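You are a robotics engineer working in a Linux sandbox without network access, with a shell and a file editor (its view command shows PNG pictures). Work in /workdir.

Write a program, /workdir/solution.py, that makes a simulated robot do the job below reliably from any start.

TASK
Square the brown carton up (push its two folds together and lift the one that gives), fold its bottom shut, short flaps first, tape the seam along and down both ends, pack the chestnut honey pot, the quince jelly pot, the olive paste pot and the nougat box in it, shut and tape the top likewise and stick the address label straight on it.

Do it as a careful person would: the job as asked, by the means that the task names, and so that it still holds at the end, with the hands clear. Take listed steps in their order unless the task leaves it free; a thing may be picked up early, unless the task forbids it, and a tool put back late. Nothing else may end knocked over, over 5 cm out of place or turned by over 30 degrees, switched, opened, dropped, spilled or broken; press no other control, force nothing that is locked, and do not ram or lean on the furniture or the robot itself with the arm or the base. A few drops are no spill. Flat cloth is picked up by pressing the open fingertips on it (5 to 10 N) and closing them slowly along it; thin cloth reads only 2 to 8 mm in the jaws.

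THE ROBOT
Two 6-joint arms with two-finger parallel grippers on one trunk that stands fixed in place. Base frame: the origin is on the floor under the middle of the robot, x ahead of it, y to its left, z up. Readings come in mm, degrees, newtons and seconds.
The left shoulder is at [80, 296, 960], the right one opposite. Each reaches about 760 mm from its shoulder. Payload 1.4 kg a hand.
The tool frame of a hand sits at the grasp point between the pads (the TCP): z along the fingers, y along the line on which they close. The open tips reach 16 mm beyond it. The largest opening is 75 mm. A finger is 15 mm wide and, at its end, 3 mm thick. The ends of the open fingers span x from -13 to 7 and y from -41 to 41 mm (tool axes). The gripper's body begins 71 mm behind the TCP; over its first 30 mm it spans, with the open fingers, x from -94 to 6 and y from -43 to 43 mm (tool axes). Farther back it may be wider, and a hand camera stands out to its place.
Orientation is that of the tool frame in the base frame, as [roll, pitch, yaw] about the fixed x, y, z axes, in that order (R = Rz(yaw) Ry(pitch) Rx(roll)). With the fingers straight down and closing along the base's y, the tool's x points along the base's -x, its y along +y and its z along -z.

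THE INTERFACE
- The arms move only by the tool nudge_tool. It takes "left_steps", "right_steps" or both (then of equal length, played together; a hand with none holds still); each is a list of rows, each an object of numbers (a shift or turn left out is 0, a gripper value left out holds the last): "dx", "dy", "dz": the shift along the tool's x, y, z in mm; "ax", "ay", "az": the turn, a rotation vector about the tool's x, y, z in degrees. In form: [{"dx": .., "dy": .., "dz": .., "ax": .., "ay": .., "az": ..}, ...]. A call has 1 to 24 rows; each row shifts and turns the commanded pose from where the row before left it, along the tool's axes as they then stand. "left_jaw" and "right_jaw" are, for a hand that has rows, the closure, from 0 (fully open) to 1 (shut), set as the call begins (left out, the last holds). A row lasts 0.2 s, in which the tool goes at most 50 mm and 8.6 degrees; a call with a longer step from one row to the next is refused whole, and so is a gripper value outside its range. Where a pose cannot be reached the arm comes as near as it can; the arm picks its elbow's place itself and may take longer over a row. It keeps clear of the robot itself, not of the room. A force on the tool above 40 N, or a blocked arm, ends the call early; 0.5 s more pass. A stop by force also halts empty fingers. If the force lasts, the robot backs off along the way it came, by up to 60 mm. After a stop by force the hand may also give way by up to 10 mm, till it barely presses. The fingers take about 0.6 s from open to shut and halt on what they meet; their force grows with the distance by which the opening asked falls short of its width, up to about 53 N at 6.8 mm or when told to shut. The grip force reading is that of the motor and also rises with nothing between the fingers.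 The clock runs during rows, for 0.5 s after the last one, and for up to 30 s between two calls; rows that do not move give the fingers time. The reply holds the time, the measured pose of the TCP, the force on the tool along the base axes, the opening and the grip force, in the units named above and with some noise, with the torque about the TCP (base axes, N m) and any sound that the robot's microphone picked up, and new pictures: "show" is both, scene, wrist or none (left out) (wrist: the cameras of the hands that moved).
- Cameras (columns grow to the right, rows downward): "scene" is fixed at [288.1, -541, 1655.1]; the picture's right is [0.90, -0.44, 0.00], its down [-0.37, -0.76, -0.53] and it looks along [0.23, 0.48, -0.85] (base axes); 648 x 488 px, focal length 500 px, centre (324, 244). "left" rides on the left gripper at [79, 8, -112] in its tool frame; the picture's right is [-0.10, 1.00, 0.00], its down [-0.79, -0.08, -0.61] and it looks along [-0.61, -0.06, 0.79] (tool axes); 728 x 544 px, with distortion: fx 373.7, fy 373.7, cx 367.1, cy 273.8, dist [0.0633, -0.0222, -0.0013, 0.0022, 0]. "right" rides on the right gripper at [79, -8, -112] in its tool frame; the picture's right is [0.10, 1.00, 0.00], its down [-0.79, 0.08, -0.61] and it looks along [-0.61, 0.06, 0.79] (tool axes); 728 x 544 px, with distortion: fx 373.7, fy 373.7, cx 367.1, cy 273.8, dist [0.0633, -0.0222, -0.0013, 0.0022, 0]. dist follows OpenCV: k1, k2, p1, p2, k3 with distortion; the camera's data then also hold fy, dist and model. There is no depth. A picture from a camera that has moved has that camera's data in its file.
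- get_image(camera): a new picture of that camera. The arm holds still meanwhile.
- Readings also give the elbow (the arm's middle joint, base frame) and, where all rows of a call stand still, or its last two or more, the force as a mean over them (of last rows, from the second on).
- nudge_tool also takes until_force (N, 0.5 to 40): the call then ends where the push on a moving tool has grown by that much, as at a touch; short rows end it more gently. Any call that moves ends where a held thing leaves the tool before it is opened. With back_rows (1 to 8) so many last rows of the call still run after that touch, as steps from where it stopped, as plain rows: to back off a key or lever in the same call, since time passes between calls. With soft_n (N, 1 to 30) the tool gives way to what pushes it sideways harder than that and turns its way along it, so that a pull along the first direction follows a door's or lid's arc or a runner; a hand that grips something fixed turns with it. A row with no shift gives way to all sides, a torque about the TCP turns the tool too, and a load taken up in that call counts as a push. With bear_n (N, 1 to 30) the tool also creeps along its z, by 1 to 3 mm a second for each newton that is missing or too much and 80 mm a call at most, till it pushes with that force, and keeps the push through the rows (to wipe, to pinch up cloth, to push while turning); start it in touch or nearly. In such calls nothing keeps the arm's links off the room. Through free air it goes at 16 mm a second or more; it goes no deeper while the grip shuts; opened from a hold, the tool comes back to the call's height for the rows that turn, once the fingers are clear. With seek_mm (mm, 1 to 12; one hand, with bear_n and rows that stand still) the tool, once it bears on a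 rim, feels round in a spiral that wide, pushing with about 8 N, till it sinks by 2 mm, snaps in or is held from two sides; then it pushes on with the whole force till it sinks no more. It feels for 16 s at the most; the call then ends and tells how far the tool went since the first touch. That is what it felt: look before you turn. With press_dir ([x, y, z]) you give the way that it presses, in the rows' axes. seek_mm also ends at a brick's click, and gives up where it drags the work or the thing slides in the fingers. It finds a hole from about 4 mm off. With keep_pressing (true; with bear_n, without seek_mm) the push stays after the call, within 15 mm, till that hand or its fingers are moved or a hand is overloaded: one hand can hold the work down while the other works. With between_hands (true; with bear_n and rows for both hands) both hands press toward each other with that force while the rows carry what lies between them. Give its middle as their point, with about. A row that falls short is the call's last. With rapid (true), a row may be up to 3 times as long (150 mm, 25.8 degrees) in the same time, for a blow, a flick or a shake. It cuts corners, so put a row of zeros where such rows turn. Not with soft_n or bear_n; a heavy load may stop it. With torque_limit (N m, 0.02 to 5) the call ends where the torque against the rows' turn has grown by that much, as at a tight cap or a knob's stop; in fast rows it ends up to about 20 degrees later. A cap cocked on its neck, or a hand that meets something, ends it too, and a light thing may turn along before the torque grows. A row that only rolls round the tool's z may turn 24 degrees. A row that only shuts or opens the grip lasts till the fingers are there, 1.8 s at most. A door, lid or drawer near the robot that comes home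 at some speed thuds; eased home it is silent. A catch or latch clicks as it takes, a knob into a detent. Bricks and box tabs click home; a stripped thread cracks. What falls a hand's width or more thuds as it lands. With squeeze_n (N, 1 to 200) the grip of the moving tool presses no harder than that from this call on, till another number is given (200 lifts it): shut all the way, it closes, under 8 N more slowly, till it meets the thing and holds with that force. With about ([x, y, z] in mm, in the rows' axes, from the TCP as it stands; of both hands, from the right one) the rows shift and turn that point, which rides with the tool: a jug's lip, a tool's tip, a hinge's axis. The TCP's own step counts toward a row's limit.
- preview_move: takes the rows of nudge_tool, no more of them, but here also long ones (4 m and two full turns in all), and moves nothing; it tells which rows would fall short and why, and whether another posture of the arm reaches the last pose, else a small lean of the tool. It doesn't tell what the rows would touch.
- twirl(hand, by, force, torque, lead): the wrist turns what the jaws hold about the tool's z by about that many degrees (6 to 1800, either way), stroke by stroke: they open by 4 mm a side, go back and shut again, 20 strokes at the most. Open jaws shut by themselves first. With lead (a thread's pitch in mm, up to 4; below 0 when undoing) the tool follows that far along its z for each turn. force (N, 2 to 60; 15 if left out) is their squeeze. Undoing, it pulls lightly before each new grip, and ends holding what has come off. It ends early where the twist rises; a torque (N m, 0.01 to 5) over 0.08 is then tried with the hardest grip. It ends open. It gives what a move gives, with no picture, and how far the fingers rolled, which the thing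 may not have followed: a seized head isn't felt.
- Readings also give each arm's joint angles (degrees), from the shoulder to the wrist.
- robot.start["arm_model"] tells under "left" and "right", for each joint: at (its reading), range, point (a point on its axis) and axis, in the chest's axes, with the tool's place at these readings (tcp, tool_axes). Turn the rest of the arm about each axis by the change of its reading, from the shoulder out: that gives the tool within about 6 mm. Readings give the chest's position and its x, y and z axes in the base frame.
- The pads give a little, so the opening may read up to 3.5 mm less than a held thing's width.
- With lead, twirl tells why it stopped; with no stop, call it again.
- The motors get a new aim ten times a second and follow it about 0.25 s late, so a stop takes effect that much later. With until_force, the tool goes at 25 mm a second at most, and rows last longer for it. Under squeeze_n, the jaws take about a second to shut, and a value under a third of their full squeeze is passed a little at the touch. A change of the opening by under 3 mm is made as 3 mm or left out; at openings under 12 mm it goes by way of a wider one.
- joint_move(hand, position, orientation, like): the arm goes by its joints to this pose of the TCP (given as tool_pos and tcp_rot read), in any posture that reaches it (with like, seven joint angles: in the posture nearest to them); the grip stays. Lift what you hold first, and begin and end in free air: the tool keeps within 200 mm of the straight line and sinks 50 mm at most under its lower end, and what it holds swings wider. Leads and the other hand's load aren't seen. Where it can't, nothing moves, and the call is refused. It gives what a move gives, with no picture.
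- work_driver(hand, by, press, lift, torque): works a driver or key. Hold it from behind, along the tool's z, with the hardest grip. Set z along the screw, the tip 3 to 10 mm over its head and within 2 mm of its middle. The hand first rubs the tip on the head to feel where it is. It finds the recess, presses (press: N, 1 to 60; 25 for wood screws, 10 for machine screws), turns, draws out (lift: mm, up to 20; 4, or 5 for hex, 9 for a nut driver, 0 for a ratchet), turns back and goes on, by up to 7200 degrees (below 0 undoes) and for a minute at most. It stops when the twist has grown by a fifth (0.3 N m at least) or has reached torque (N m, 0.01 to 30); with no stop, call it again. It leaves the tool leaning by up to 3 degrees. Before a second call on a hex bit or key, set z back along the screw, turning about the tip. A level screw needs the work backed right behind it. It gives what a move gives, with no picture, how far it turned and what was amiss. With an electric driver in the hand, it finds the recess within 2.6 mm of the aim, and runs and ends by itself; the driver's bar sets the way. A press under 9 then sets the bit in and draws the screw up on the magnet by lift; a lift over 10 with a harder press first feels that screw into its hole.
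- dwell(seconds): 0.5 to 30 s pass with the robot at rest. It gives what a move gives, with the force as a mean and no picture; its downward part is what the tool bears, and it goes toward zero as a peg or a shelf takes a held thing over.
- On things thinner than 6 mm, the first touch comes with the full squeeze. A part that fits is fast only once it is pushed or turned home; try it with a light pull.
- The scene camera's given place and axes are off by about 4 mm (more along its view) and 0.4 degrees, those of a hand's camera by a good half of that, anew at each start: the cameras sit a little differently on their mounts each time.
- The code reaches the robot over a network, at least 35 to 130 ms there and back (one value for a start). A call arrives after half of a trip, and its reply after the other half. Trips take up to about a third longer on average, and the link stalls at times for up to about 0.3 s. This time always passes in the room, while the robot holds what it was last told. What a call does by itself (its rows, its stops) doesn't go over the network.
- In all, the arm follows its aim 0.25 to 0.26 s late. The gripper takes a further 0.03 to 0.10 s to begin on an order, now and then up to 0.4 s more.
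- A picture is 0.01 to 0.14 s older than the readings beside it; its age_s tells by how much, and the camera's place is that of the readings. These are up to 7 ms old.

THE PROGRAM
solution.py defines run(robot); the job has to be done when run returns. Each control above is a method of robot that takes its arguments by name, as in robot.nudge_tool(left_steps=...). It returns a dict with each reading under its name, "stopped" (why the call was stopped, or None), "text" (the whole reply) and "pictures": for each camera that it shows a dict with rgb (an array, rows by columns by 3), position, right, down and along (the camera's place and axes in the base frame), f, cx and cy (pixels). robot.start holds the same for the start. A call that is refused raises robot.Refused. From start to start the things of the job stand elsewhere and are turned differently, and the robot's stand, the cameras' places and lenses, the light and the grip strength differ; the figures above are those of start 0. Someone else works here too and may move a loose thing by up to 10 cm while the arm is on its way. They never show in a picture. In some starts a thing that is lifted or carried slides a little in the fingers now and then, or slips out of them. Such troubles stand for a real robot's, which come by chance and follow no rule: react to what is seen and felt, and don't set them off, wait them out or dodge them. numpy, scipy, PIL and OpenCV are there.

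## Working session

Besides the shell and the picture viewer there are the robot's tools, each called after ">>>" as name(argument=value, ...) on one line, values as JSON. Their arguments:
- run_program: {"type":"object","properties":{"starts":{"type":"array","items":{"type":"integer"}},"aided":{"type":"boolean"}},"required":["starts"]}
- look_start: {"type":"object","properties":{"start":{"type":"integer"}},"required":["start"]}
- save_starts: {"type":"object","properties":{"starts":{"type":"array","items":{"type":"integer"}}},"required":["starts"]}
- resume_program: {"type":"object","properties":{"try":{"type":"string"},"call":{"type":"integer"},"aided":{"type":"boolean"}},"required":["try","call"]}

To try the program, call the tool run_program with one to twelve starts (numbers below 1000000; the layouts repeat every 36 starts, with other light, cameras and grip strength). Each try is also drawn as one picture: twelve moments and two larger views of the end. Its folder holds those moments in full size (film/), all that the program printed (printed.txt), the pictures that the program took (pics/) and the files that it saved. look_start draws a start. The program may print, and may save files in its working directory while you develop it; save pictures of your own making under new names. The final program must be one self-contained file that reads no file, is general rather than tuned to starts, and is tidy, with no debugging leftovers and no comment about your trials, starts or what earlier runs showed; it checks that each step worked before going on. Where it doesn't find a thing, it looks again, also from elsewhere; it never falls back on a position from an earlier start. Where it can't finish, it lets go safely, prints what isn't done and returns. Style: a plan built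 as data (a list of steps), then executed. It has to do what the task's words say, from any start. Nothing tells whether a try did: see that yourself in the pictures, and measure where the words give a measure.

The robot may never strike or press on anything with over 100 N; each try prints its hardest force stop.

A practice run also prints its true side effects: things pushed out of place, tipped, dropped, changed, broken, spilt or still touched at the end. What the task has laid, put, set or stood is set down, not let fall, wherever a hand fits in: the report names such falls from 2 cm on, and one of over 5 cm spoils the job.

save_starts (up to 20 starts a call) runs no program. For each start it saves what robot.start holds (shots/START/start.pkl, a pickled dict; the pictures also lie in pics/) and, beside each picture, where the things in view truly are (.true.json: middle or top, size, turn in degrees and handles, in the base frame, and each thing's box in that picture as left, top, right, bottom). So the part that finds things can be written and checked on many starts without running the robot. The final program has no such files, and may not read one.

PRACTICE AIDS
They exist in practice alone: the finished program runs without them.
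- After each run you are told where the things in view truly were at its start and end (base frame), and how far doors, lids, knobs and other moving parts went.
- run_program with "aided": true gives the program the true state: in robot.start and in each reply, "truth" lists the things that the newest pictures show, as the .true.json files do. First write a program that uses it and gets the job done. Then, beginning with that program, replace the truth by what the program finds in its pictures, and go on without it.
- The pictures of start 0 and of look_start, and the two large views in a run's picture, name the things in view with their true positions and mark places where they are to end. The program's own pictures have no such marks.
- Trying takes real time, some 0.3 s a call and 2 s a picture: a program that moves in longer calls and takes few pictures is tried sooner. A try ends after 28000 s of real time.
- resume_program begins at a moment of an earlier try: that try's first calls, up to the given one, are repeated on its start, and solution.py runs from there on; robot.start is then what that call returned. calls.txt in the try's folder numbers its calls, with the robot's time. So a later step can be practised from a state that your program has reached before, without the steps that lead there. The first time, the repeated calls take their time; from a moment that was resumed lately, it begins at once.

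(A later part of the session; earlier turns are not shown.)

```bash
cd /workdir && cp dev/solution_119.py solution.py && ls && ls src dev && wc -l src/* && cat dev/build.py dev/final.py
```

```text
dev
pics
runs
shots
solution.py
src
start0
v
dev:
__pycache__
auto.sh
build.py
cal.pkl
cal1.py
cal2.py
cal3.py
cal4.py
cal5.py
cal6.py
cam.py
crop.py
dry.py
dv.py
ed.py
final.py
fit.py
gap.py
gl.sh
hand.py
issues.sh
k1.py
kin.py
layouts.py
lg.sh
lib.py
m1.py
m2.py
m3.py
main.py
mem.sh
mon.sh
mont.py
montage.py
postures.npy
probe_guard.py
pv.py
runner.py
sim.py
simgood.py
simgun.py
solution_110.py
solution_119.py
src_ctx10
src_ctx11
src_ctx12
src_ctx13
src_ctx14
src_ctx15
src_ctx16
src_ctx17
src_ctx18
src_ctx21
src_ctx8
src_ctx9
strokes.py
stub.sh
stub_drop.py
stub_good.py
t1.py
t10.py
t11.py
t12.py
t13.py
t14.py
t15.py
t16.py
t17.py
t18.py
t19.py
t2.py
t20.py
t21.py
t22.py
t23.py
t24.py
t25.py
t26.py
t27.py
t3.py
t4.py
t5.py
t6.py
t7.py
t8.py
t9.py
verify.py
worlds.pkl
worlds.py
x1.py

src:
a_geom.py
b_vision.py
c_rig.py
d_carton.py
d_things.py
e_job.py
f_square.py
g_flaps.py
h_goods.py
i_tape.py
j_label.py
k_run.py
   320 src/a_geom.py
   233 src/b_vision.py
   426 src/c_rig.py
   210 src/d_carton.py
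   241 src/d_things.py
   299 src/e_job.py
   263 src/f_square.py
   276 src/g_flaps.py
   150 src/h_goods.py
   319 src/i_tape.py
    79 src/j_label.py
    38 src/k_run.py
  2854 total
import glob
def build(out='/workdir/dev/main.py'):
    open(out,'w').write(''.join(open(f).read() for f in sorted(glob.glob('/workdir/src/[a-z]_*.py'))))
if __name__=='__main__': build()
"""writes the self-contained program"""
import glob,re,ast,sys
s=''.join(open(f).read() for f in sorted(glob.glob('/workdir/src/[a-z]_*.py')))
head,tail=s.split('\ndef run(robot):')
head=head.replace('def HOOK(*a): pass\n\n\n','')
head='\n'.join(l for l in head.split('\n') if not re.match(r'\s*(print|HOOK)\(',l) and not l.endswith('# dev'))
for a,b in [
 ("        way = offers[0][self.rig.choose(hand, *offers, ('carton', *skip), width, work, other=other)]\n        return way\n","        return offers[0][self.rig.choose(hand, *offers, ('carton', *skip), width, work, other=other)]\n"),
 ("off = rig.glide({hand: way[k] for hand, way in ways.items()}, {hand: force","rig.glide({hand: way[k] for hand, way in ways.items()}, {hand: force"),
 ("off = rig.glide({LEFT: frame}, step=12)","rig.glide({LEFT: frame}, step=12)"),
 ]:
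    assert head.count(a)==1,a
    head=head.replace(a,b)
s=head+'\ndef run(robot):'+tail
tree=ast.parse(s)
words=re.findall(r'\w+',s)
for n in ast.walk(tree):
    if isinstance(n,(ast.FunctionDef,ast.ClassDef)) and words.count(n.name)<2 and n.name!='run' and not n.name.startswith('__'): print('unused def',n.name)
    if isinstance(n,(ast.Import,ast.ImportFrom)):
        for a in n.names:
            if words.count(a.asname or a.name)<2: print('unused import',a.name)
    if isinstance(n,ast.Attribute) and isinstance(n.ctx,ast.Store) and not any(isinstance(m,ast.Attribute) and m.attr==n.attr and isinstance(m.ctx,ast.Load) for m in ast.walk(tree)): print('unused attr',n.attr)
    if isinstance(n,ast.FunctionDef):
        st={m.id for m in ast.walk(n) if isinstance(m,ast.Name) and isinstance(m.ctx,ast.Store)}|{a.arg for a in n.args.args}
        ld={m.id for m in ast.walk(n) if isinstance(m,ast.Name) and isinstance(m.ctx,ast.Load)}
        if st-ld-{'_','self'}: print('unused local',n.name,st-ld-{'_','self'})
for n in tree.body:
    if isinstance(n,ast.Assign):
        for m in ast.walk(n):
            if isinstance(m,ast.Name) and isinstance(m.ctx,ast.Store) and words.count(m.id)<2: print('unused const',m.id)
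import symtable,builtins
top=symtable.symtable(s,'s','exec'); known={x.get_name() for x in top.get_symbols() if x.is_assigned() or x.is_imported()}|set(dir(builtins))
def walk(t):
    for x in t.get_symbols():
        if x.is_global() and x.is_referenced() and x.get_name() not in known: print('UNDEFINED',t.get_name(),x.get_name())
    for c in t.get_children(): walk(c)
walk(top)
stored={m.attr for m in ast.walk(tree) if isinstance(m,ast.Attribute) and isinstance(m.ctx,ast.Store)}|{m.name for m in ast.walk(tree) if isinstance(m,ast.FunctionDef)}
for m in ast.walk(tree):
    if isinstance(m,ast.Attribute) and isinstance(m.value,ast.Name) and m.value.id in('self','rig','arm','Job','job') and m.attr not in stored: print('UNDEFINED ATTR',m.attr,m.lineno)
print(len(s.split('\n')),'lines; longest',max(map(len,s.split('\n'))),'; over 130:',sum(len(l)>130 for l in s.split('\n')))
open(sys.argv[1] if len(sys.argv)>1 else '/workdir/solution.py','w').write(s)
```

```bash
cd /workdir && cat src/h_goods.py src/k_run.py
```

```text
    # ---- the goods

    def spot(self, name, views, about, reach):
        spot = spot_fallen if name in self.disturbed else spot_good
        return spot(name, views, about, reach, self.screens(name, 'leaflet', 'unknown'))

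    def find_good(self, name, views=()):
        """Looks for a good where it stood, then farther around and from more places. Tells how far it has gone."""
        rig, (was,) = self.rig, self.rig.things[name]
        views, middle = [rig.picture('scene'), *views], was.frame[:3, 3]
        found = self.spot(name, views, middle, 12) if len(views) > 1 else None
        if found is None:
            self.views = [view for sight in (-Z, vec(.8, -.2, -1)) if (view := rig.look(LEFT, middle, sight, 380))]
            self.views.append(rig.picture('scene'))
            found = self.search(name, lambda seen: self.spot(name, seen, middle, 50 * len(seen)))
        rig.things[name] = [found]
        tipped = norm(found.frame[:3, 2] - was.frame[:3, 2]) * was.half[2] * (name != NOUGAT or lies(found) != lies(was))
        return max(norm(found.corners()[:, None] - was.corners()).min(1).max(), tipped)

    def work_area(self):
        return [block((-130, 135), (-100, 140), (0, 0), pose(np.r_[middle, 0], axes(Z, SEAM))).corners()
                for middle in (self.bench, self.packing)]

    def set_aside(self, name, outlines=()):
        """Stands a good where the left hand gets at it with ease, clear of these outlines and of the work.

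        One that lies so that the wrist can't right it is first laid there crosswise to the arm.
        """
        rig, count, descent = self.rig, 10000, [95 * Z, 30 * Z, 5 * Z, -1 * Z]
        spots = rig.random.uniform((max(self.front + 50, 250), 50, 0), (600, self.side - 45, 0), (count, 1, 3))
        room = np.min([apart(spots, outline) for outline in [*outlines, *self.work_area()]], 0)
        others = np.min([apart(spots, corners) for corners in self.screens(name, 'carton', 'gun')], 0)
        away, yaws = (spots[:, 0] - shoulder_axis(LEFT))[:, :2], rig.random.uniform(-180, 180, count)
        cost = (np.maximum(110 - room, 0) ** 2 / 40 + np.maximum(75 - others, 0) ** 2 / 15
                + 0.1 * np.abs(norm(away) - 370) + 0.2 * np.abs(wrap(yaws, 180)) * (name == NOUGAT))
        places = pose(spots[:, 0], spin(2, yaw_of(away.T) + yaws))
        try:
            self.carry(name, places @ good_at(name, 0, 0).frame, cost, descent)
        except NoRoom:
            (body,) = rig.things[name]
            if not lies(body):
                raise
            lying = inverse(flat_pose(*body.frame[:2, 3], yaw_of(body.frame[:3, 2]), 0)) @ body.frame
            self.carry(name, places @ lying, cost + np.abs(np.abs(yaws) - 90), descent)
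            self.carry(name, places @ good_at(name, 0, 0).frame, cost, descent)
        print('aside', name, rig.things[name][0].frame[:2, 3])

    def make_room(self, outlines=()):
        """Sets aside the goods that stand in these outlines or where the carton is to be worked on."""
        for _ in range(8):
            names = [name for name in self.loose for outline in [*outlines, *self.work_area()]
                     if apart(self.rig.things[name][0].corners(), outline) < 18]
            if not names:
                return
            first_possible(lambda name: self.set_aside(name, outlines), list(dict.fromkeys(names + self.loose)))

    def carrying(self, name, targets, cost, descent):
        """The left hand's way from over a good to the best of the targets; also its grip, its width and that target."""
        rig, count, (body,) = self.rig, len(targets), self.rig.things[name]
        sideways = unit(np.cross(body.frame[:3, 3] - shoulder_axis(LEFT), Z))
        tilts, depth, work = (np.r_[-95:-38, 38:95], 27, []) if lies(body) else (np.r_[-45:46], 14, None)

        def gripped(axis):
            tilt, stretch = rig.random.choice(tilts, count), rig.random.choice([0, 0, 10, 20], count)
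            grips = pose((body.half[2] - depth) * Z, spin(2, 90 - 90 * axis) @ DOWN @ spin(1, tilt))
            turns = rig.random.choice([0, 180], count) if name == NOUGAT or lies(body) else rig.random.uniform(0, 360, count)
            starts = body.frame @ pose(rotation=spin(2, turns)) @ grips
            above = pose(starts[:, :3, 3] + 70 * Z, turn(np.outer(stretch, sideways)) @ starts[:, :3, :3])
            lean = np.minimum(-28 - tilt, 0)
            ends = [shifted(targets @ grips, by) @ pose(rotation=spin(1, lean * ramp(by[2], 70, 190))) for by in descent]
            ways = np.stack([above, starts] + ends, 1)
            k = rig.choose(LEFT, ways, cost + 0.1 * np.abs(tilt) + 0.5 * stretch, [name], 2 * body.half[axis] + 6, work)
            print(name, rig.chosen, tilt[k].round(), stretch[k], axis)
            return ways[k], grips[k], 2 * body.half[axis], targets[k]
        return first_possible(gripped, (1, 0))

    def reach_for(self, name, *where):
        """Brings the left hand over a good, and fits its way of carrying to where the good is seen from there."""
        rig = self.rig
        for _ in range(6):
            (body,), (way, *rest) = rig.things[name], self.carrying(name, *where)
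            rig.travel(LEFT, way[0], jaws={LEFT: 75}, margin=15, hold=2)
            gone = self.find_good(name, [rig.picture(LEFT)])
            print('gone', round(gone))
            if gone < 12:
                change = change_between(body.frame, rig.things[name][0].frame)
                twist = wrap(change[5], 180) * (name == NOUGAT or lies(body)) * Z
                way[:2] = shifted(turned(way[:2], twist, body.frame[:3, 3]), change[:3])
                return way, *rest
        raise Trouble(f'the {name} does not stay where it is seen')

    def carry(self, name, targets, cost, descent):
        """Takes a good and stands it at one of the targets, coming down through the given offsets."""
        rig, (way, grip, width, target) = self.rig, self.reach_for(name, targets, cost, descent)
        (body,) = rig.things[name]
        self.disturbed.add(name)
        if abs(self.grasp(LEFT, way[0], way[1], width + 20, 10 if name == NOUGAT else 25) - width + 2) > 4:
            raise Trouble(f'the {name} is not in the fingers')
        rig[LEFT].carry(name, type(body)(inverse(grip), 2 * body.half).balls(16))
        rig.move({LEFT: way[0]}, step=12)
        rig.travel(LEFT, way[2], step=28, twist=7, margin=18)
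        rig.guide(LEFT, 0 * Z)
        for frame in way[2:]:
            off = rig.glide({LEFT: frame}, step=12)
        print('off', off[LEFT], rig[LEFT].force)
        rig[LEFT].carry()
        rig.things[name] = [type(body)(target, 2 * body.half)]
        rig.grip(LEFT, width + 9, hold=4)
        rig.glide({LEFT: way[-3:1:-1]}, step=16)
        if not lies(body):
            self.disturbed.remove(name)

    def pack(self, name):
        random, carton, count = self.rig.random, self.carton, 4000
        if self.troubled and not self.inside(name):
            self.find_good(name)
            if lies(self.rig.things[name][0]):
                self.set_aside(name)
        along = carton.outward(self.sides()[0])
        across, (u, v) = np.cross(along, Z), SLOTS[name]
        spot, slide = carton.frame[:3, 3] + u * along + v * across, along * 16 * (name != NOUGAT)
        yaws = yaw_of(-along) + random.uniform(-1, 1, count) * (6 if name == NOUGAT else 16)
        targets = good_at(name, *spot[:2], 0, TABLE + 6).frame @ pose(rotation=spin(2, yaws))
        descent = [(25 - u) * along - v * across + 195 * Z, slide + 100 * Z, slide + 50 * Z, slide + 6 * Z, 0 * Z]
        try:
            if not self.inside(name):
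                self.carry(name, targets, 0, descent)
        except NoRoom:
            first_possible(self.set_aside, self.loose)
            self.carry(name, targets, 0, descent)
        self.loose.remove(name)

    def inside(self, name):
        return (np.abs(inverse(self.carton.frame) @ self.rig.things[name][0].frame)[:2, 3] < (LENGTH / 2, WIDTH / 2)).all()

    def check_goods(self):
        """Looks into the carton for the top of each good; packs what is found elsewhere."""
        rig, views = self.rig, []
        for hand in HANDS:
            views += filter(None, [rig.look(hand, self.carton.frame[:3, 3], -Z, 330)])
            rig.park(hand)
            print('inside', np.array([top_shows(name, views, rig.things[name][0].frame) for name in GOODS]) * 10)
            self.loose = [name for name in GOODS if top_shows(name, views, rig.things[name][0].frame) < 0.3]
            if not self.loose:
                return
        name = self.loose[0]
        self.find_good(name)
        self.pack(name)
        raise Trouble(f'the {name} does not show in the carton')


PLAN = [
    ('find the flat carton', Job.survey),
    ('find the other things', Job.find_the_rest),
    ('lay the carton out', Job.lay_out),
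    ('square the carton up', Job.square_up),
    ('stand it on its head', Job.stand_on_head),
    ('push it on till it stays square', Job.set_square),
    ('lean a short bottom flap in', Job.lean_left_flap, BOTTOM),
    ('fold the short bottom flaps down', Job.fold_short_flaps, BOTTOM),
    ('fold the long bottom flaps over them', Job.fold_long_flaps, BOTTOM),
    ('tape its bottom', Job.seal, BOTTOM),
    ('turn it upright', Job.turn_upright),
    ('open its top out', Job.open_out),
    *[(f'pack the {name}', Job.pack, name) for name in GOODS],
    ('see that all goods are in', Job.check_goods),
    ('raise the short top flaps', Job.raise_short_flaps),
    ('lean a short top flap in', Job.lean_left_flap, TOP),
    ('fold the short top flaps down', Job.fold_short_flaps, TOP),
    ('fold the long top flaps over them', Job.fold_long_flaps, TOP),
    ('tape its top', Job.seal, TOP),
    ('stick the label on', Job.stick_label),
    ('see that the label is on', Job.check_label),
    ('lay the gun back', Job.return_gun),
    ('take the hands clear', Job.clear_hands),
]


def run(robot):
    job = Job(robot)
    for index, (_, step, *arguments) in enumerate(PLAN):
        try:
            job.attempt(step, *arguments)
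        except Trouble as trouble:
            print(f'Stopped: {trouble}. Not done:', '; '.join(name for name, *_ in PLAN[index:]))
            return
    print('The carton is packed, taped and labelled.')
```

```bash
cd /workdir && cat src/e_job.py
```

```text
# ---------------------------------------------------------------- the job

def HOOK(*a): pass


SEAM = spin(2, 122.0) @ X
FAR = np.cross(SEAM, Z)

# The gun's roller along the seam and above it, the gun's lean, and its push ahead and down in N.
STROKE = {
    'to the end': [(-55, -40, -20, 0, 0), (-32, -42, -46, 0, 0), (-26, -44, -46, 0, 0), (-20, -44, -46, 1, 0)],
    'make it take': [(-20, -44, -46, 5, 0), (-20, -42, -49, 5, 0), (-20, -40, -52, 6, 0), (-20, -37, -55, 8, 0)],
    'up': [*[(-20, up, -46, 5, 0) for up in (-33, -21, -9)], (-20, -4, -44, 1, 0), (-22, 14, -35, 0, 0)],
    'onto the top': [(-10, 16, -24, 0, 0), (0, 15, -12, 0, 0), (6, 12, 0, 0, 2), (11, 12, 0, 0, 6)],
    'along': [(along, 12, 0, 0, 6) for along in (32, 45, 60, 75, 90, 105)],
    'on': [(105 + 2 * lean - lean // 60 * 5, 12, lean, 0, 6) for lean in range(10, 61, 10)],
    'round the edge': [(224, 12, 62, 0, 2), (246, 14, 70, 0, 0), (248, -2, 70, 0, 0), (246, -9, 70, -1, 0)],
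    'down': [(246, up, lean, -4, 0) for up, lean in ((-9, 70), (-21, 67), (-33, 63))],
    'tilt back': [(246, -42, 58, -4, 0), (246, -42, 51, -3, 0), (246, -42, 44, -3, 0)],
    'cut': [(246, -42, lean, -3, 0) for lean in (36, 28, 22)]}

BENCH, PACKING = vec(420, -120), vec(380, -55)
ATTEMPTS = 4
RAISED = -28.0
HOOKING = {LEFT: 30.0, RIGHT: 70.0}
FIXED = ('feeder', 'label', 'leaflet', 'gun')


def squared(carton):
    """How the flat carton will lie once it has been pushed open and has sprung back."""
    return carton.changed(opened=58).folded(BOTTOM, {BACK: RAISED})


def flat_outlines(frames, span):
    """Corners of a stretch of the flat carton, from right to left, as it lies at frames (..., 4, 4)."""
    return place_all(frames, block((-131, 131), span, (0, 0)).corners()[::2])


def seam_of(carton):
    """The frame at the right end of the seam on top: x along the seam, z up."""
    along = carton.outward(carton.wall_toward(SEAM))
    return pose(carton.frame[:3, 3], axes(Z, along)) @ pose((-LENGTH / 2 - CARD, 0, HINGE[FRONT] + CARD / 2))


def first_possible(action, choices):
    for choice in choices[:-1]:
        try:
            return action(choice)
        except NoRoom:
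            pass
    return action(choices[-1])


class Job:
    def __init__(self, robot):
        self.rig = Rig(robot)
        self.carton = self.gun = self.gun_home = self.gun_rest = self.gun_laying = self.label = None
        self.front = self.side = self.bench = self.packing = None
        self.gun_hold, self.views, self.disturbed = GUN_HOLD, [], set()
        self.loose, self.taped, self.passing, self.troubled = list(GOODS), set(), [], False

    def attempt(self, step, *arguments):
        """Does a step; where it goes wrong, lets go, sees how the carton has been left and begins anew."""
        self.rig.leeway = 0.0
        for count in range(1, ATTEMPTS + 1):
            self.troubled = count > 1
            try:
                if self.troubled and self.carton and max(state.opened for state in [self.carton, *self.passing]) > FLAT:
                    self.find_carton(HANDS, 4, 8, others=[*map(self.carton.let_go_at, self.passing[::-2])])
                    self.clear_hands()
                self.passing = []
                return step(self, *arguments)
            except Exception as trouble:
                print('RETRY', trouble if isinstance(trouble, Trouble) else 'BUG' + __import__('traceback').format_exc())
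                self.rig.leeway += 3.5 * isinstance(trouble, NoRoom)
                self.stand_back()
                if count == ATTEMPTS:
                    raise Trouble(str(trouble)) from trouble

    def stand_back(self):
        """Sets down what the hands carry, lets go and takes them out of the way."""
        for hand in (RIGHT, LEFT, RIGHT):
            for action in (self.put_back, self.release, self.rig.park):
                with suppress(Exception):
                    action(hand)

    def put_back(self, hand):
        rig, arm = self.rig, self.rig[hand]
        if arm.carried == 'gun' and arm.width > 1.2:
            self.put_gun()
        elif arm.carried and arm.width > 1.2:
            rig.travel(hand, shifted(arm.taken_at, 70 * Z), step=25, twist=6)
            rig.move({hand: arm.taken_at}, step=6)
        arm.carry()

    def release(self, hand):
        arm = self.rig[hand]
        if not arm.carried and arm.push[2] < -0.99 * norm(arm.push) and self.carton.tipped:
            self.rig.shift(hand, 85 * Z)
        for back in (45, 35):
            if not arm.carried and (arm.taken_at is not None or self.rig.clearance(hand, arm.q) < 5):
                self.let_go(hand, min(arm.width + 12, 75), back)

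    # ---- finding things

    def keep(self, carton):
        self.carton = carton
        self.rig.things['carton'] = carton.boxes()

    def survey(self):
        """Finds the flat carton and, from pictures of it, how far the joints are off their readings."""
        rig = self.rig
        rig.things['unknown'] = [block((170, 1000), (-800, 600), (TABLE, TABLE + 85)),
                                 block((640, 1000), (-600, 200), (TABLE, 1050))]
        views = [rig.picture(hand) for hand in HANDS]
        for hand in HANDS:
            rig.park(hand)
        views.append(rig.picture('scene'))
        spot = spot_flat_carton(views)
        for y in (-150, -350, 50):
            if spot is None:
                views += filter(None, [rig.look(RIGHT if y < 0 else LEFT, vec(430, y, TABLE), X * 0.3 - Z, 420)])
                spot = spot_flat_carton(views)
        if spot is None:
            raise Trouble('the flat carton is not to be seen')
        middle = Carton(spot).frame[:3, 3]
        for hand in HANDS:
            views += rig.tour(hand, middle, 8)
            rig.park(hand)
        spread = np.r_[ARM_SPREAD, ARM_SPREAD, SCENE_SPREAD]
        for _ in range(2):
            fit = Fit(flat_shape, spot, (30, 30, 6), views, 48, sway=rig.camera_pose, extra_spread=spread)
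            for view in views:
                view.frame = rig.camera_pose(view, fit.extra)
            spot = right_way_round(fit.values, views)
            if norm(spot - fit.values) < 1:
                break
        if fit.quality < 0.5:
            raise Trouble('what was taken for the flat carton does not have its shape')
        for hand, errors in zip(HANDS, fit.extra[:-6].reshape(2, -1)):
            rig[hand].calibrate(errors)
        rig.scene_error = fit.extra[-6:]
        self.keep(Carton(spot))
        self.views = views[2:]

    def search(self, name, spot):
        """Looks over the table from more and more places till spot(views) finds a thing."""
        for x, y in [(x, y) for x in (150, 350) for y in (250, 0, -250, -500)] + [(None, None)]:
            found = spot(self.views)
            if found is not None:
                return found
            if x is not None:
                self.views += filter(None, [self.rig.look(LEFT if y >= 0 else RIGHT, vec(self.front + x, y, TABLE),
                                                          vec(x / 500, 0, -1), 400)])
        raise Trouble(f'the {name} is not to be seen')

    def find_the_rest(self):
        """Finds the table's edges and what else stands on it."""
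        rig, views = self.rig, self.views
        self.front = -table_edge(views, -X, np.arange(-450, -90, 4.0), np.arange(-700, 300, 15.0))
        middle = vec(self.front + 170, self.carton.spot[1] + 290, TABLE + 30)
        looks = {LEFT: [(vec(-30, 40, 0), -Z), (vec(40, -60, 0), vec(1, -.3, -1)), (vec(70, 40, 0), vec(.6, -.6, -1))],
                 RIGHT: [(vec(20, -60, 0), vec(.4, 1, -1)), (vec(280, -390, 50), vec(1, 0, -.6))]}
        self.views = views[:1]
        for hand in HANDS:
            self.views += filter(None, [rig.look(hand, middle + by, sight, 380) for by, sight in looks[hand]])
            if hand == LEFT:
                rig.park(hand)
        self.side = table_edge(views + self.views, Y, np.arange(250, 650, 4.0), self.front + np.arange(20, 600, 15.0))
        rig.things['leaflet'] = self.search('leaflet', lambda seen: spot_leaflet(seen + views[1::3], self.front))
        self.keep_label(self.search('label', spot_label))
        for name in GOODS:
            rig.things[name] = [self.search(name, lambda seen: self.spot(name, seen, middle, 330))]
        del rig.things['unknown'][1:]
        self.find_gun()
        del rig.things['unknown']
        self.bench, self.packing = self.stand_near(BENCH, (570, 440)), self.stand_near(PACKING, (470, 530))
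        print('table', self.front, self.side, 'bench', self.bench, self.packing)

    def screens(self, *skip):
        return [box.corners() for name, boxes in self.rig.things.items() if name not in skip for box in boxes]

    def room_around(self, outlines, wanted):
        """A cost for outlines (..., n, 3) that leave less than the wanted room to things that are to stay."""
        return sum(np.maximum(room - apart(outlines, box.corners()), 0)
                   for name, room in zip(FIXED, wanted) for box in self.rig.things[name][:3])

    def stand_near(self, wish, reaches):
        """The nearest place where the carton has room to be worked on."""
        moves, far = table_moves(np.r_[wish, 0], 120, 5)
        outline = place(pose(np.r_[wish, 0], axes(Z, SEAM)), CORNERS * (LENGTH / 2 + CARD, WIDTH / 2 + CARD, 0))
        outlines = outline + moves[:, None, :3, 3]
        overhang = np.maximum(self.front - 25 - outlines[..., 0].min(1), 0)
        stretch = sum(np.maximum(norm(wish + moves[:, :2, 3] - shoulder_axis(hand)[:2]) - reach, 0)
                      for hand, reach in zip(HANDS, reaches))
        tight = self.room_around(outlines, (25, 25, 80, 25)) + np.maximum(-20 - moves[:, 0, 3], 0)
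        return wish + moves[np.argmin(far + stretch + 3 * (tight + overhang)), :2, 3]

    def measure(self, views, guess, shear, flaps):
        """How well the carton fits these pictures, and how it stands; its angles may be off the guess by shear and flaps."""
        def carton(values):
            return guess.changed(spot=values[:3], opened=values[3], flaps=values[4:].reshape(2, 4))

        def fitted(start):
            return Fit(lambda values: {'taped card': carton(values).parts()},
                       np.r_[start.spot, start.opened, start.flaps.ravel()],
                       np.r_[12, 12, 4, shear, spread.ravel()], views, 16, {'taped card': screens})
        spread, screens = np.where(guess.flaps == 90, 0.01, flaps), self.screens('carton', 'leaflet')
        fit = fitted(guess)
        end = guess.upper_end
        swung = swing_flaps(carton(fit.values), end, np.flatnonzero(spread[end] > 2), fit)
        if np.abs(swung.flaps - carton(fit.values).flaps).max() > 5:
            fit = max(fit, fitted(swung), key=lambda one: one.quality)
        found = carton(fit.values)
        return fit.quality * (fit.matched > 30), found.changed(flaps=np.where(guess.flaps == 90, 90, found.flaps))

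    def find_carton(self, hands, shear=1.0, flaps=1.5, reach=110.0, others=()):
        """Looks at the carton, from more places if need be, and keeps it as it is found: as expected, or like others."""
        rig, views, carton, turned = self.rig, [self.rig.picture('scene')], self.carton, 20
        for angle, distance, enough in ((0, 400, 0.82), (45, 440, 0.78), (-45, 480, 0.72), (0, 520, 0.58)):
            for hand in hands:
                sight = unit((carton.frame[:3, 3] - shoulder_axis(hand)) * (1, 1, 0)) @ spin(2, angle)
                views += filter(None, [rig.look(hand, carton.frame[:3, 3], 0.7 * sight - Z, distance, firm=0.5)])
            if angle < 0:
                reach, turned, shear = 170, 70, shear if self.taped else 16
            guesses = [carton.changed(opened=max(carton.opened + k * shear, FLAT)) for k in ((-1, 0, 1) if shear > 4 else (0,))]
            found = [self.measure(views, likeliest_place(views, guess, reach, range(-turned, turned + 1, 5)), shear, flaps)
                     for guess in (*guesses, *others)]
            if self.taped and any(other.tipped != carton.tipped for other in others):
                uneven = np.array([unevenness(views, state) for _, state in found])
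                found = [(quality - 2 * more, state) for (quality, state), more in zip(found, uneven - uneven.min())]
            print('   found', *[(round(float(q), 2), s.tipped) for q, s in found])
            quality, best = max(found, key=lambda one: one[0])
            self.views = views  # dev
            if quality > enough:
                self.passing = []
                return self.keep(best)
        raise Trouble('the carton is not to be seen as it should be')

    # ---- hands at work

    def pick(self, hand, states, offers, width=0.0, skip=(), other=None):
        """The best of the ways on offer, while the carton goes through its states."""
        work, self.passing = in_turn([state.boxes() for state in states]), states
        way = offers[0][self.rig.choose(hand, *offers, ('carton', *skip), width, work, other=other)]
        print(hand, self.rig.chosen, way[1, :3, 3], way[1, :3, 2] * 100, way[-1, :3, 2] * 100)
        return way

    def follow(self, ways, widths, outcome, force=5.0):
        """Takes hands to the beginnings of their ways and along them together, pushing ahead with their fingertips."""
        rig = self.rig
        for hand, way in ways.items():
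            rig.travel(hand, way[0], jaws={hand: widths[hand]}, margin=15)
            rig.guide(hand, TIP)
        count, ahead = len(way), dict.fromkeys(ways, 0 * Z)
        for k in [0, *range(count), count - 1]:
            steps = {hand: place(way[k], TIP) - place(way[k - 1], TIP) for hand, way in ways.items()}
            ahead |= {hand: unit(step) for hand, step in steps.items() if k > 1 and norm(step) > 1}
            off = rig.glide({hand: way[k] for hand, way in ways.items()}, {hand: force * ahead[hand] for hand in ways}, 7, 4)
            print('   off', k, *[o[:3] for o in off.values()], *[rig[hand].force for hand in ways])
        self.keep(outcome)

    def grasp(self, hand, before, frame, width, squeeze):
        """Takes the open fingers to a frame from one before it, and shuts them."""
        rig = self.rig
        rig.travel(hand, before, jaws={hand: width}, margin=15)
        rig.guide(hand, 0 * Z)
        for share in (0.15, 0.3, 0.8, 1):
            off = rig.glide({hand: partway(before, frame, share)}, step=10)
        if norm(off[hand][:3]) > 9:
            raise Trouble(f'the {hand} fingers are held up')
        rig.grip(hand, 0, hold=6, squeeze_n=squeeze)
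        print('   grasp', off[hand], rig[hand].width)
        rig[hand].taken_at = frame
        return rig[hand].width

    def let_go(self, hand, width=20.0, back=55.0):
        self.rig.grip(hand, width, hold=4)
        self.rig.back_off(hand, back)

    def press(self, hand, frames, force):
        """Leads the fingertips through frames and presses them down at the last."""
        self.rig.guide(hand, TIP)
        for frame in frames:
            self.rig.glide({hand: frame})
        self.rig.glide({hand: frames[-1]}, {hand: -force * Z})

    def lift_off(self, hand, height=45.0):
        rig, frame = self.rig, self.rig[hand].led
        rig.glide({hand: frame})
        rig.glide({hand: shifted(frame, height * Z)}, step=9)

    def leaning(self, count, spread=0.8, about=-Z):
        """Rotations of a hand that points more or less down, and how far each leans."""
        random = self.rig.random
        pointing = unit(random.normal(0, 1, (count, 3)) * (1, 1, 0) * random.uniform(0, spread, (count, 1)) + about)
        return axes(pointing, random.normal(0, 1, (count, 3))), np.degrees(np.arccos(-pointing[:, 2]))
```

```bash
cd /workdir && cat src/d_things.py; cat dev/sim.py
```

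```text
# ---------------------------------------------------------------- the tape gun

# Own axes: from the roller's middle, x from the handle to the roller, z up as it lies on the table.
ROLLER, GUN_HEIGHT = 12.0, 29.0
GUN_MIDDLE, HUB = pose((-141, 50, 0)), vec(-104.5, 59, 0)
GUN_OUTLINE = np.vstack([drum(*HUB[:2], 54, [0], 12), drum(0, 0, ROLLER, [0], 6), [(-294, 32, 0)]])
HANDLE = block((-294, -166), (22, 42), (-16, 16))
PLATE = np.array([(x, y, -27) for x, y in ((-181, 18), (-181, 75), (-75, 76), (4, 5), (-4, -4))])
# Tilts about its length at which a fallen gun comes to rest, and from which it tips a quarter turn back.
ON_EDGE, PLATE_UP = -90, -180
TIPS_AT = {ON_EDGE: (-50, -15), PLATE_UP: (-108, -95)}


def gun_shape(frame, handle=True):
    return {'tape': [place(frame, drum(*HUB[:2], 54, (-24, 24)))],
            'red': [place(frame, drum(*HUB[:2], 37, (24, 25)))] + [HANDLE.moved(frame).corners()] * handle}


def gun_boxes(frame):
    roll = [Box(frame @ pose(HUB, spin(2, yaw)), (104, 60, 58)) for yaw in (0, 60, 120)]
    return roll + [HANDLE.moved(frame), block((-100, 12), (-12, 28), (-29, 25), frame),
                   block((-181, -100), (10, 75), (-29, -25), frame)]


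def gun_balls(frame):
    balls = ([(x, y, z, 28) for x, y, z in drum(*HUB[:2], 28, [0], 6)] + [(x, 32, 0, 17) for x in range(-280, -160, 28)]
             + [(x, y, z, 14) for x, y in ((0, 0), (-22, 14), (-50, 12)) for z in (-14, 14)])
    return np.c_[place(frame, np.array(balls)[:, :3]), np.array(balls)[:, 3]]


def gun_grasp(lean, roll=180.0, along=-190.0, tilt=0.0):
    """The tool frame on the handle, in the axes of a gun that lies so tilted."""
    return pose(np.multiply.outer(along, X) + 32 * Y, spin(0, -tilt) @ spin(1, -lean) @ DOWN @ spin(2, roll))


GUN_HOLD = gun_grasp(15)
GUN_IN_HAND = inverse(GUN_HOLD)


def gun_between(a, b, shares):
    """The gun at shares of its way from a to b, as its middle goes straight."""
    return np.array([partway(a @ GUN_MIDDLE, b @ GUN_MIDDLE, share) for share in shares]) @ inverse(GUN_MIDDLE)


def gun_at(point, way, lean):
    """The gun with its roller at a point, set to roll along a level way, its handle leaning ahead from upright."""
    return pose(point, axes(np.cross(Z, way), -Z) @ spin(2, lean))


def gun_lying(tilt, nose=22):
    """The gun on the table with its roll over the origin. On its edge it has its nose up by so many degrees."""
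    height = TABLE + 54 * np.abs(sin(tilt)) + GUN_HEIGHT * np.abs(cos(tilt))
    hub = np.stack([0 * height, -33 * cos(tilt), height], -1)
    return pose(hub, spin(1, nose * sin(tilt)) @ spin(0, tilt)) @ pose(-HUB)


def tilt_of(gun):
    return wrap(90 * round(atan2(gun[2, 1], gun[2, 2]) / 90))


def gun_marks():
    def face(radius, level, middle=HUB[:2]):
        return np.c_[drum(*middle, radius, [level], 10), np.tile(np.sign(level) * Z, (10, 1))]
    rim = drum(0, 0, 54, (-16, 16), 10)
    roll = np.vstack([np.c_[HUB + rim, unit(rim * (1, 1, 0))], face(46, 24), face(46, -24)[1:5]])
    return [('tape', roll, 0.3), ('red', face(28, 25), 0.15), ('shaded white', face(22, -27, (-120, 44)), 0.15),
            ('red', [(x, 32, 0) for x in range(-285, -180, 14)], 0.4)]


def fit_gun(views, frames):
    """How well the gun fits the pictures near the best of these frames; and its own frame."""
    def shape(off):
        parts = gun_shape(nudged(hub, off) @ pose(-HUB))
        return {'gun': parts['tape'] + parts['red'][1:]} if tilt_of(hub) else parts
    best = frames[match(views, gun_marks(), frames).argmax()]
    frames = table_moves(place(best, HUB), 42, 6, range(-18, 19, 3))[0] @ best
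    score = match(views, gun_marks(), frames)
    hub = frames[score.argmax()] @ pose(HUB)
    fit = Fit(shape, np.zeros(6), (12, 12, 2, 4, 4, 4) if tilt_of(hub) else (12, 12, 0.01, 0.01, 0.01, 4), views, 16,
              {'gun': [place(hub, PLATE - HUB)]})
    print('   tilt', tilt_of(hub), score.max().round(2), round(fit.quality, 2))
    return fit.quality * score.max(), nudged(hub, fit.values) @ pose(-HUB)


def spot_gun(views):
    """How well the gun shows, whichever way up it lies on the table; and its frame."""
    spots = table_moves(0 * Z, 450, 8)[0] @ pose((450, -300, 0))
    points = place_all(spots, drum(0, 0, 15, (TABLE + 35, TABLE + 50), 4))
    spots = spots[np.argsort(-sum(view.sample('gun', points).mean(1) for view in views))[:300]]
    frames = (spots[:, None] @ pose(rotation=spin(2, np.arange(0.0, 360, 6)))).reshape(-1, 4, 4)
    fits = [fit_gun(views, frames @ gun_lying(*way_up)) for way_up in ([0], [ON_EDGE], [ON_EDGE, -47], [PLATE_UP])]
    return max(fits, key=lambda one: one[0])


# ---------------------------------------------------------------- the goods

HONEY, QUINCE, OLIVE, NOUGAT = GOODS = ('chestnut honey pot', 'quince jelly pot', 'olive paste pot', 'nougat box')
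TINTS = {HONEY: ('yellow', 'tape'), QUINCE: ('white', 'red'), OLIVE: ('table', 'olive'), NOUGAT: ('blue', 'blue')}
SLOTS = {HONEY: (-79, 16), QUINCE: (-32, -16), OLIVE: (15, 16), NOUGAT: (76, -21)}
WAYS_UP = [np.eye(3), spin(1, 90), spin(1, 90) @ spin(2, 90)]


def good_at(name, x, y, yaw=0.0, floor=TABLE, way_up=WAYS_UP[0]):
    kind, size = (Box, (60, 40, 70)) if name == NOUGAT else (Drum, (52, 52, 66))
    return kind(flat_pose(x, y, yaw, floor + np.abs(way_up[2]) @ size / 2) @ pose(rotation=way_up), size)


def lies(good):
    return good.frame[2, 2] < 0.5


def good_shape(name, frame):
    if name == NOUGAT:
        return {'blue': [Box(frame, (60, 40, 70)).corners()]}
    lid = place(frame, drum(0, 0, 24, (22, 33)))
    return {'other': [place(frame, drum(0, 0, 26, (-29, 17))), lid], TINTS[name][0]: [lid]}


def top_shows(name, views, frame):
    """How well the top of a good shows at about this frame in the carton: 1 at best."""
    colour = 'shaded white' if name == QUINCE else TINTS[name][0]
    return match(views, [(colour, drum(0, 0, 14, [33], 8), 1)], table_moves(frame[:3, 3], 25, 5)[0] @ frame).max()


def lid_rim(view, frame, reach=36):
    """Where near a frame a pot has to stand for an edge to show all round its lid; and the share that shows."""
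    middles = (table_moves(frame[:3, 3], reach, 1.2)[0] @ frame)[:, None, :3, 3]
    rings = np.array([middles + drum(0, 0, radius, [33], 36) for radius in (22.3, 25.7)])
    inner, outer = np.stack([view.at(view.colours[..., k], view.project(rings)) for k in range(3)], -1)
    share = (np.tanh(norm((inner - outer) * (12, 6, 6))) * view.sees(rings[1])).mean(1)
    return share.max(), *middles[share.argmax(), 0, :2]


def free_places(about, reach, screens):
    """Shifts from a place to those within reach of it where nothing else stands."""
    moves = table_moves(about, reach, 6)[0]
    spots = place_all(moves, [about])
    return moves[np.all([apart(spots, corners) > 0 for corners in screens if corners[:, 2].min() < TABLE + 30]
                        + [spots[:, 0, 0] > 0], 0)]


def spot_good(name, views, about, reach, screens):
    """A good that stands within reach of a place; None if it does not show there."""
    (top, side), ring = TINTS[name], drum(0, 0, 22, (-22, 6), 12)
    frames = free_places(about, reach, screens) @ good_at(name, *about[:2]).frame
    wall = np.c_[ring, unit(ring * (1, 1, 0))]
    score = match(views, [(top, drum(0, 0, 17, [33], 8), 0.35), (side, wall, 0.65)], frames)
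    if score.max(initial=0) < 0.45:
        return None
    frame = frames[score.argmax()]
    if name == NOUGAT:
        frames = table_moves(frame[:3, 3], 15, 3, range(0, 180, 6))[0] @ frame
        inside = [(x, y, z) for x in (-25, 0, 25) for y in (-15, 15) for z in (-30, 35)]
        frame = frames[match(views, [('blue', inside, 1)], frames).argmax()]
    fit = Fit(lambda v: good_shape(name, good_at(name, *v).frame), [*frame[:2, 3], yaw_of(frame[:3, 0])], (8, 8, 10),
              views, 16, {'other': screens}, gap=5)
    found = good_at(name, *fit.values)
    if top != 'table':
        return found
    share, *middle = max((lid_rim(view, found.frame) for view in views if view.camera in HANDS), default=[0])
    if share > 0.85:
        return good_at(name, *middle)
    return found if match(views, [(side, wall, 1)], found.frame[None])[0] > 0.43 else None


def good_marks(name):
    (top, side), ring = TINTS[name], drum(0, 0, 22, (-24, -9, 6, 27), 12)
    wall, ends = np.c_[ring, unit(ring * (1, 1, 0))], [np.c_[drum(0, 0, 15, [z], 8), np.tile(z / 33 * Z, (8, 1))] for z in (-33, 33)]
    return [(top, np.vstack([wall[ring[:, 2] > 20], ends[1]]), 0.4), (side, np.vstack([wall[ring[:, 2] < 20], ends[0]]), 0.6)]


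def spot_fallen(name, views, about, reach, screens):
    """A good that stands or lies within reach of a place; None if it does not show there."""
    moves = free_places(about, reach, screens)
    score = match(views, [(TINTS[name][1], drum(*about[:2], 12, (TABLE + 15, TABLE + 35), 6), 1)], moves)
    if score.max(initial=0) < 0.3:
        return None
    middle, found = place(moves[score.argmax()], about), []
    for way_up in WAYS_UP[:3 if name == NOUGAT else 2]:
        frames = table_moves(middle, 30, 3, range(0, 360, 10))[0] @ good_at(name, *middle[:2], way_up=way_up).frame
        marks = [('blue', CORNERS * (26, 16, 31), 1)] if name == NOUGAT else good_marks(name)
        frame = frames[match(views, marks, frames).argmax()]
        fit = Fit(lambda v: good_shape(name, good_at(name, *v, way_up=way_up).frame),
                  [*frame[:2, 3], yaw_of(frame[:3, :3] @ way_up[0])], (8, 8, 10), views, 16, {'other': screens}, gap=5)
        good = good_at(name, *fit.values, way_up=way_up)
        found.append((fit.quality + 2 * match(views, marks, good.frame[None])[0], good))
        print('   way', fit.values, round(fit.quality, 2), match(views, marks, np.array([frame, good.frame])) * 10, score.max().round(2))
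    quality, good = max(found, key=lambda one: one[0])
    if lies(good):
        return good if quality > 1.2 else None
    return spot_good(name, views, good.frame[:3, 3], 12, screens)


# ---------------------------------------------------------------- the table and the leaflet on it

def table_edge(views, outward, distances, along):
    """How far out in a direction the table shows."""
    points = np.outer(distances, outward)[:, None] + np.outer(along, np.abs(np.cross(outward, Z))) + TABLE * Z
    bare = sum(view.sample('table', points) for view in views) > 0.5 * sum(view.sees(points) * 1 for view in views)
    return distances[bare.mean(1) > 0.25].max(initial=distances[0])


def spot_leaflet(views, edge):
    """Blocks for the leaflet that stands like a tent behind the carton; None if it does not show."""
    middle = vec(edge + 450, -250, TABLE)
    frames = table_moves(middle, 250, 10, range(-24, 25, 3))[0] @ pose(middle)
    marks = [('white', [(4, y, 10) for y in range(-195, 196, 65)], 0.5),
             ('table', [(-12, y, 0) for y in range(-195, 196, 130)] + [(10, -228, 0), (10, 228, 0)], 0.5)]
    score = match(views, marks, frames)
    frame = frames[score.argmax()]
    if score.max() > 0.65:
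        return [block((-4, 120), (-218, 218), (0, 305), frame @ pose(rotation=spin(1, 18)))]
    return None


# ---------------------------------------------------------------- the label

# Own axes: from the middle of the edge that stands out of the feeder, x along the label, z up.
LABEL_HEIGHT = 75.0
LABEL = block((0, 115), (-38, 38), (-0.2, 0))
FEEDER = [block((33, 142), (-59, 59), (-LABEL_HEIGHT, -1)), block((24, 33), (-50, 50), (-6, -1))]


def label_shape(values):
    return {'white': [LABEL.moved(flat_pose(*values)).corners()]}


def spot_label(views):
    """The frame of the label on its feeder; None if it does not show."""
    middle = vec(560, 100, TABLE + LABEL_HEIGHT)
    frames = table_moves(middle, 330, 8, range(-56, 57, 8))[0] @ pose(middle - 70 * X)
    around = [(x, y, 0) for x in (50, 75, 100, 128) for y in (-49, 49)] + [(128, y, 0) for y in (-20, 20)]
    score = match(views, [('white', [(x, y, 0) for x in (8, 40, 75, 105) for y in (-30, 30)], 0.5), ('dark', around, 0.5)],
                  frames)
    if score.max() < 0.6:
        return None
    guess = frames[score.argmax()]
    fit = Fit(label_shape, [*guess[:2, 3], yaw_of(guess[:3, 0]), middle[2]], (12, 12, 6, 2), views, 16, gap=7)
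    return flat_pose(*fit.values) if fit.quality > 0.5 else None
"""whole plan on an ideal robot with known layouts: planning failures"""
import sys,io,contextlib,multiprocessing as mp
from dv import *
import dv
WORLDS=pickle.load(open('/workdir/dev/worlds.pkl','rb'))
class Blank:
    def sees(s,p): return np.ones(len(p),bool)
class Fake:
    Refused=KeyError
    def __init__(s,start): s.start=start; s.n=0; s.rows=0; s.pics=0
    def reply(s):
        r={'stopped':None,'text':'heard: rip'*(s.job.rig[RIGHT].carried=='gun'),'t':0}; s.n+=1
        for h in HANDS:
            r[h+'_tool_pos']=s.T[h][:3,3].tolist(); r[h+'_tcp_rot']=Rotation.from_matrix(s.T[h][:3,:3]).as_euler('xyz',degrees=True).tolist(); r[h+'_width']=s.w[h]; r[h+'_wrist_force']=[0,0,0]; r[h+'_gripper_force']=0
        return r
    def nudge_tool(s,**k):
        s.rows+=max(len(k.get(h+'_steps',[])) for h in HANDS)
        for h in HANDS:
            for r in k.get(h+'_steps',[]):
                d=vec(r['dx'],r['dy'],r['dz']); a=vec(r['ax'],r['ay'],r['az']); assert norm(d)<=50 and norm(a)<=8.6,r
                s.T[h]=s.T[h]@pose(d,turn(a))
            if h+'_jaw' in k:
                s.w[h]=75*(1-k[h+'_jaw'])
                if k[h+'_jaw']==1 and 'squeeze_n' in k:
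                    p=s.job.rig[h].goal[:3,3][None]; d={n:min(b.distance(p)[0] for b in bs) for n,bs in s.job.rig.things.items() if bs}; n=min(d,key=d.get)
                    s.w[h]=0.2 if d[n]>8 else {'gun':54 if s.job.gun is not None and tilt_of(s.job.gun)%180 else 21.8,'carton':2.9,NOUGAT:38.7,HONEY:51,OLIVE:51,QUINCE:51}.get(n,.2)
        return s.reply()
    def dwell(s,**k): return s.reply()
    joint_move=dwell
class F2:
    def __init__(s,shape,guess,*a,**k): s.values=np.array(guess,float); s.quality=1; s.matched=100; s.doubt=s.values*0; s.values[:3]+=RNG[0].normal(0,(7,7,2.5) if len(guess)==12 else (3,3,.7) if len(guess)==3 else 0)*NOISE
NOISE=float(os.environ.get('NOISE',1)); RNG=[None]
def patch(fake):
    dv.Fit=main.Fit=F2; main.GIVE*=0; main.STICK*=0
    main.Rig.feel=lambda *a:7.0; main.unevenness=lambda *a:0.0; main.Job.gun_in_hand=lambda s,v,g,sp:pose(rotation=spin(1,RNG[0].uniform(-8,8)*(sp[4]>1)))@g; main.swing_flaps=lambda c,*a:c; main.likeliest_place=lambda v,c,*a:c
    main.match=lambda views,marks,frames:np.ones(len(frames))
    def pic(s,c): fake.pics+=1; return Blank()
    main.Rig.picture=pic
    main.spot_gun=lambda *a:(1,fake.job.gun if fake.job.gun is not None else fake.world['gun'])
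    main.spot_label=lambda *a:fake.world['label']; main.spot_leaflet=lambda *a:fake.world['leaflet']
    main.spot_good=lambda n,*a:fake.job.rig.things[n][0] if n in fake.job.rig.things else good_at(n,*fake.world['goods'][n])
    main.HOOK=lambda *a:None
    main.spot_flat_carton=lambda v:fake.job.carton.spot
    main.table_edge=lambda v,o,*a:-fake.world['front'] if o[0] else fake.world['side']
    if os.path.exists('/workdir/dev/simx.py'): exec(open('/workdir/dev/simx.py').read(),dict(globals(),fake=fake))
def make(s):
    RNG[0]=np.random.default_rng(s)
    fake=Fake(pickle.load(open(f'/workdir/shots/{s%36}/start.pkl','rb'))); fake.world=WORLDS[s%36]; patch(fake); job=fake.job=Job(fake); rig=job.rig; rig.random=np.random.default_rng(s)
    fake.T={h:rig[h].aim for h in HANDS}; fake.w={h:75 for h in HANDS}
    rig.things['unknown']=[block((170,1000),(-800,600),(TABLE,TABLE+85)),block((640,1000),(-600,200),(TABLE,1050))]
    for h in HANDS: rig[h].calibrate(rig.random.normal(0,1,17)*ARM_SPREAD*.7); rig.park(h)
    job.keep(Carton(fake.world['spot'])); job.views=[Blank()]; return job
def one(s,plan=None,verbose=False):
    out=io.StringIO(); t=time.time(); msg='ok'
    with contextlib.redirect_stdout(sys.stdout if verbose else out):
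        job=make(s); marks=[]
        for name,f,*a in (plan or PLAN[1:int(os.environ.get("UNTIL",99))]):
            print('>>',name,job.rig.robot.n,round(time.time()-t,1))
            try: job.attempt(f,*a)
            except Trouble as e:
                msg=f'{name}: {e} @'+'/'.join(x.name for x in traceback.extract_tb(e.__traceback__)[1:-1]); break
    open(f'/tmp/sim_{s}.txt','w').write(out.getvalue()); rb=job.rig.robot; st=''
    for l in out.getvalue().split('\n'):
        if l.startswith('>>'): st=[k for k,p in enumerate(PLAN) if p[0] in l][0]
        if l.startswith('RETRY'): msg+=f' |{st}:'+l[6:].replace('the ','').replace(' hand has no room at','').replace('  ',' ')
    return f"{s} {msg} [{rb.n}c {rb.rows}r {rb.pics}p {time.time()-t:.0f}s aside{out.getvalue().count('aside')} b{job.bench.astype(int)} p{job.packing.astype(int)}]"
if __name__=='__main__':
    S=[int(a) for a in sys.argv[1:]] or range(36)
    if len(S)==1: print(one(S[0],verbose=True))
    else:
        with mp.Pool(2) as p:
            for r in p.imap(one,S): print(r,flush=True)
```

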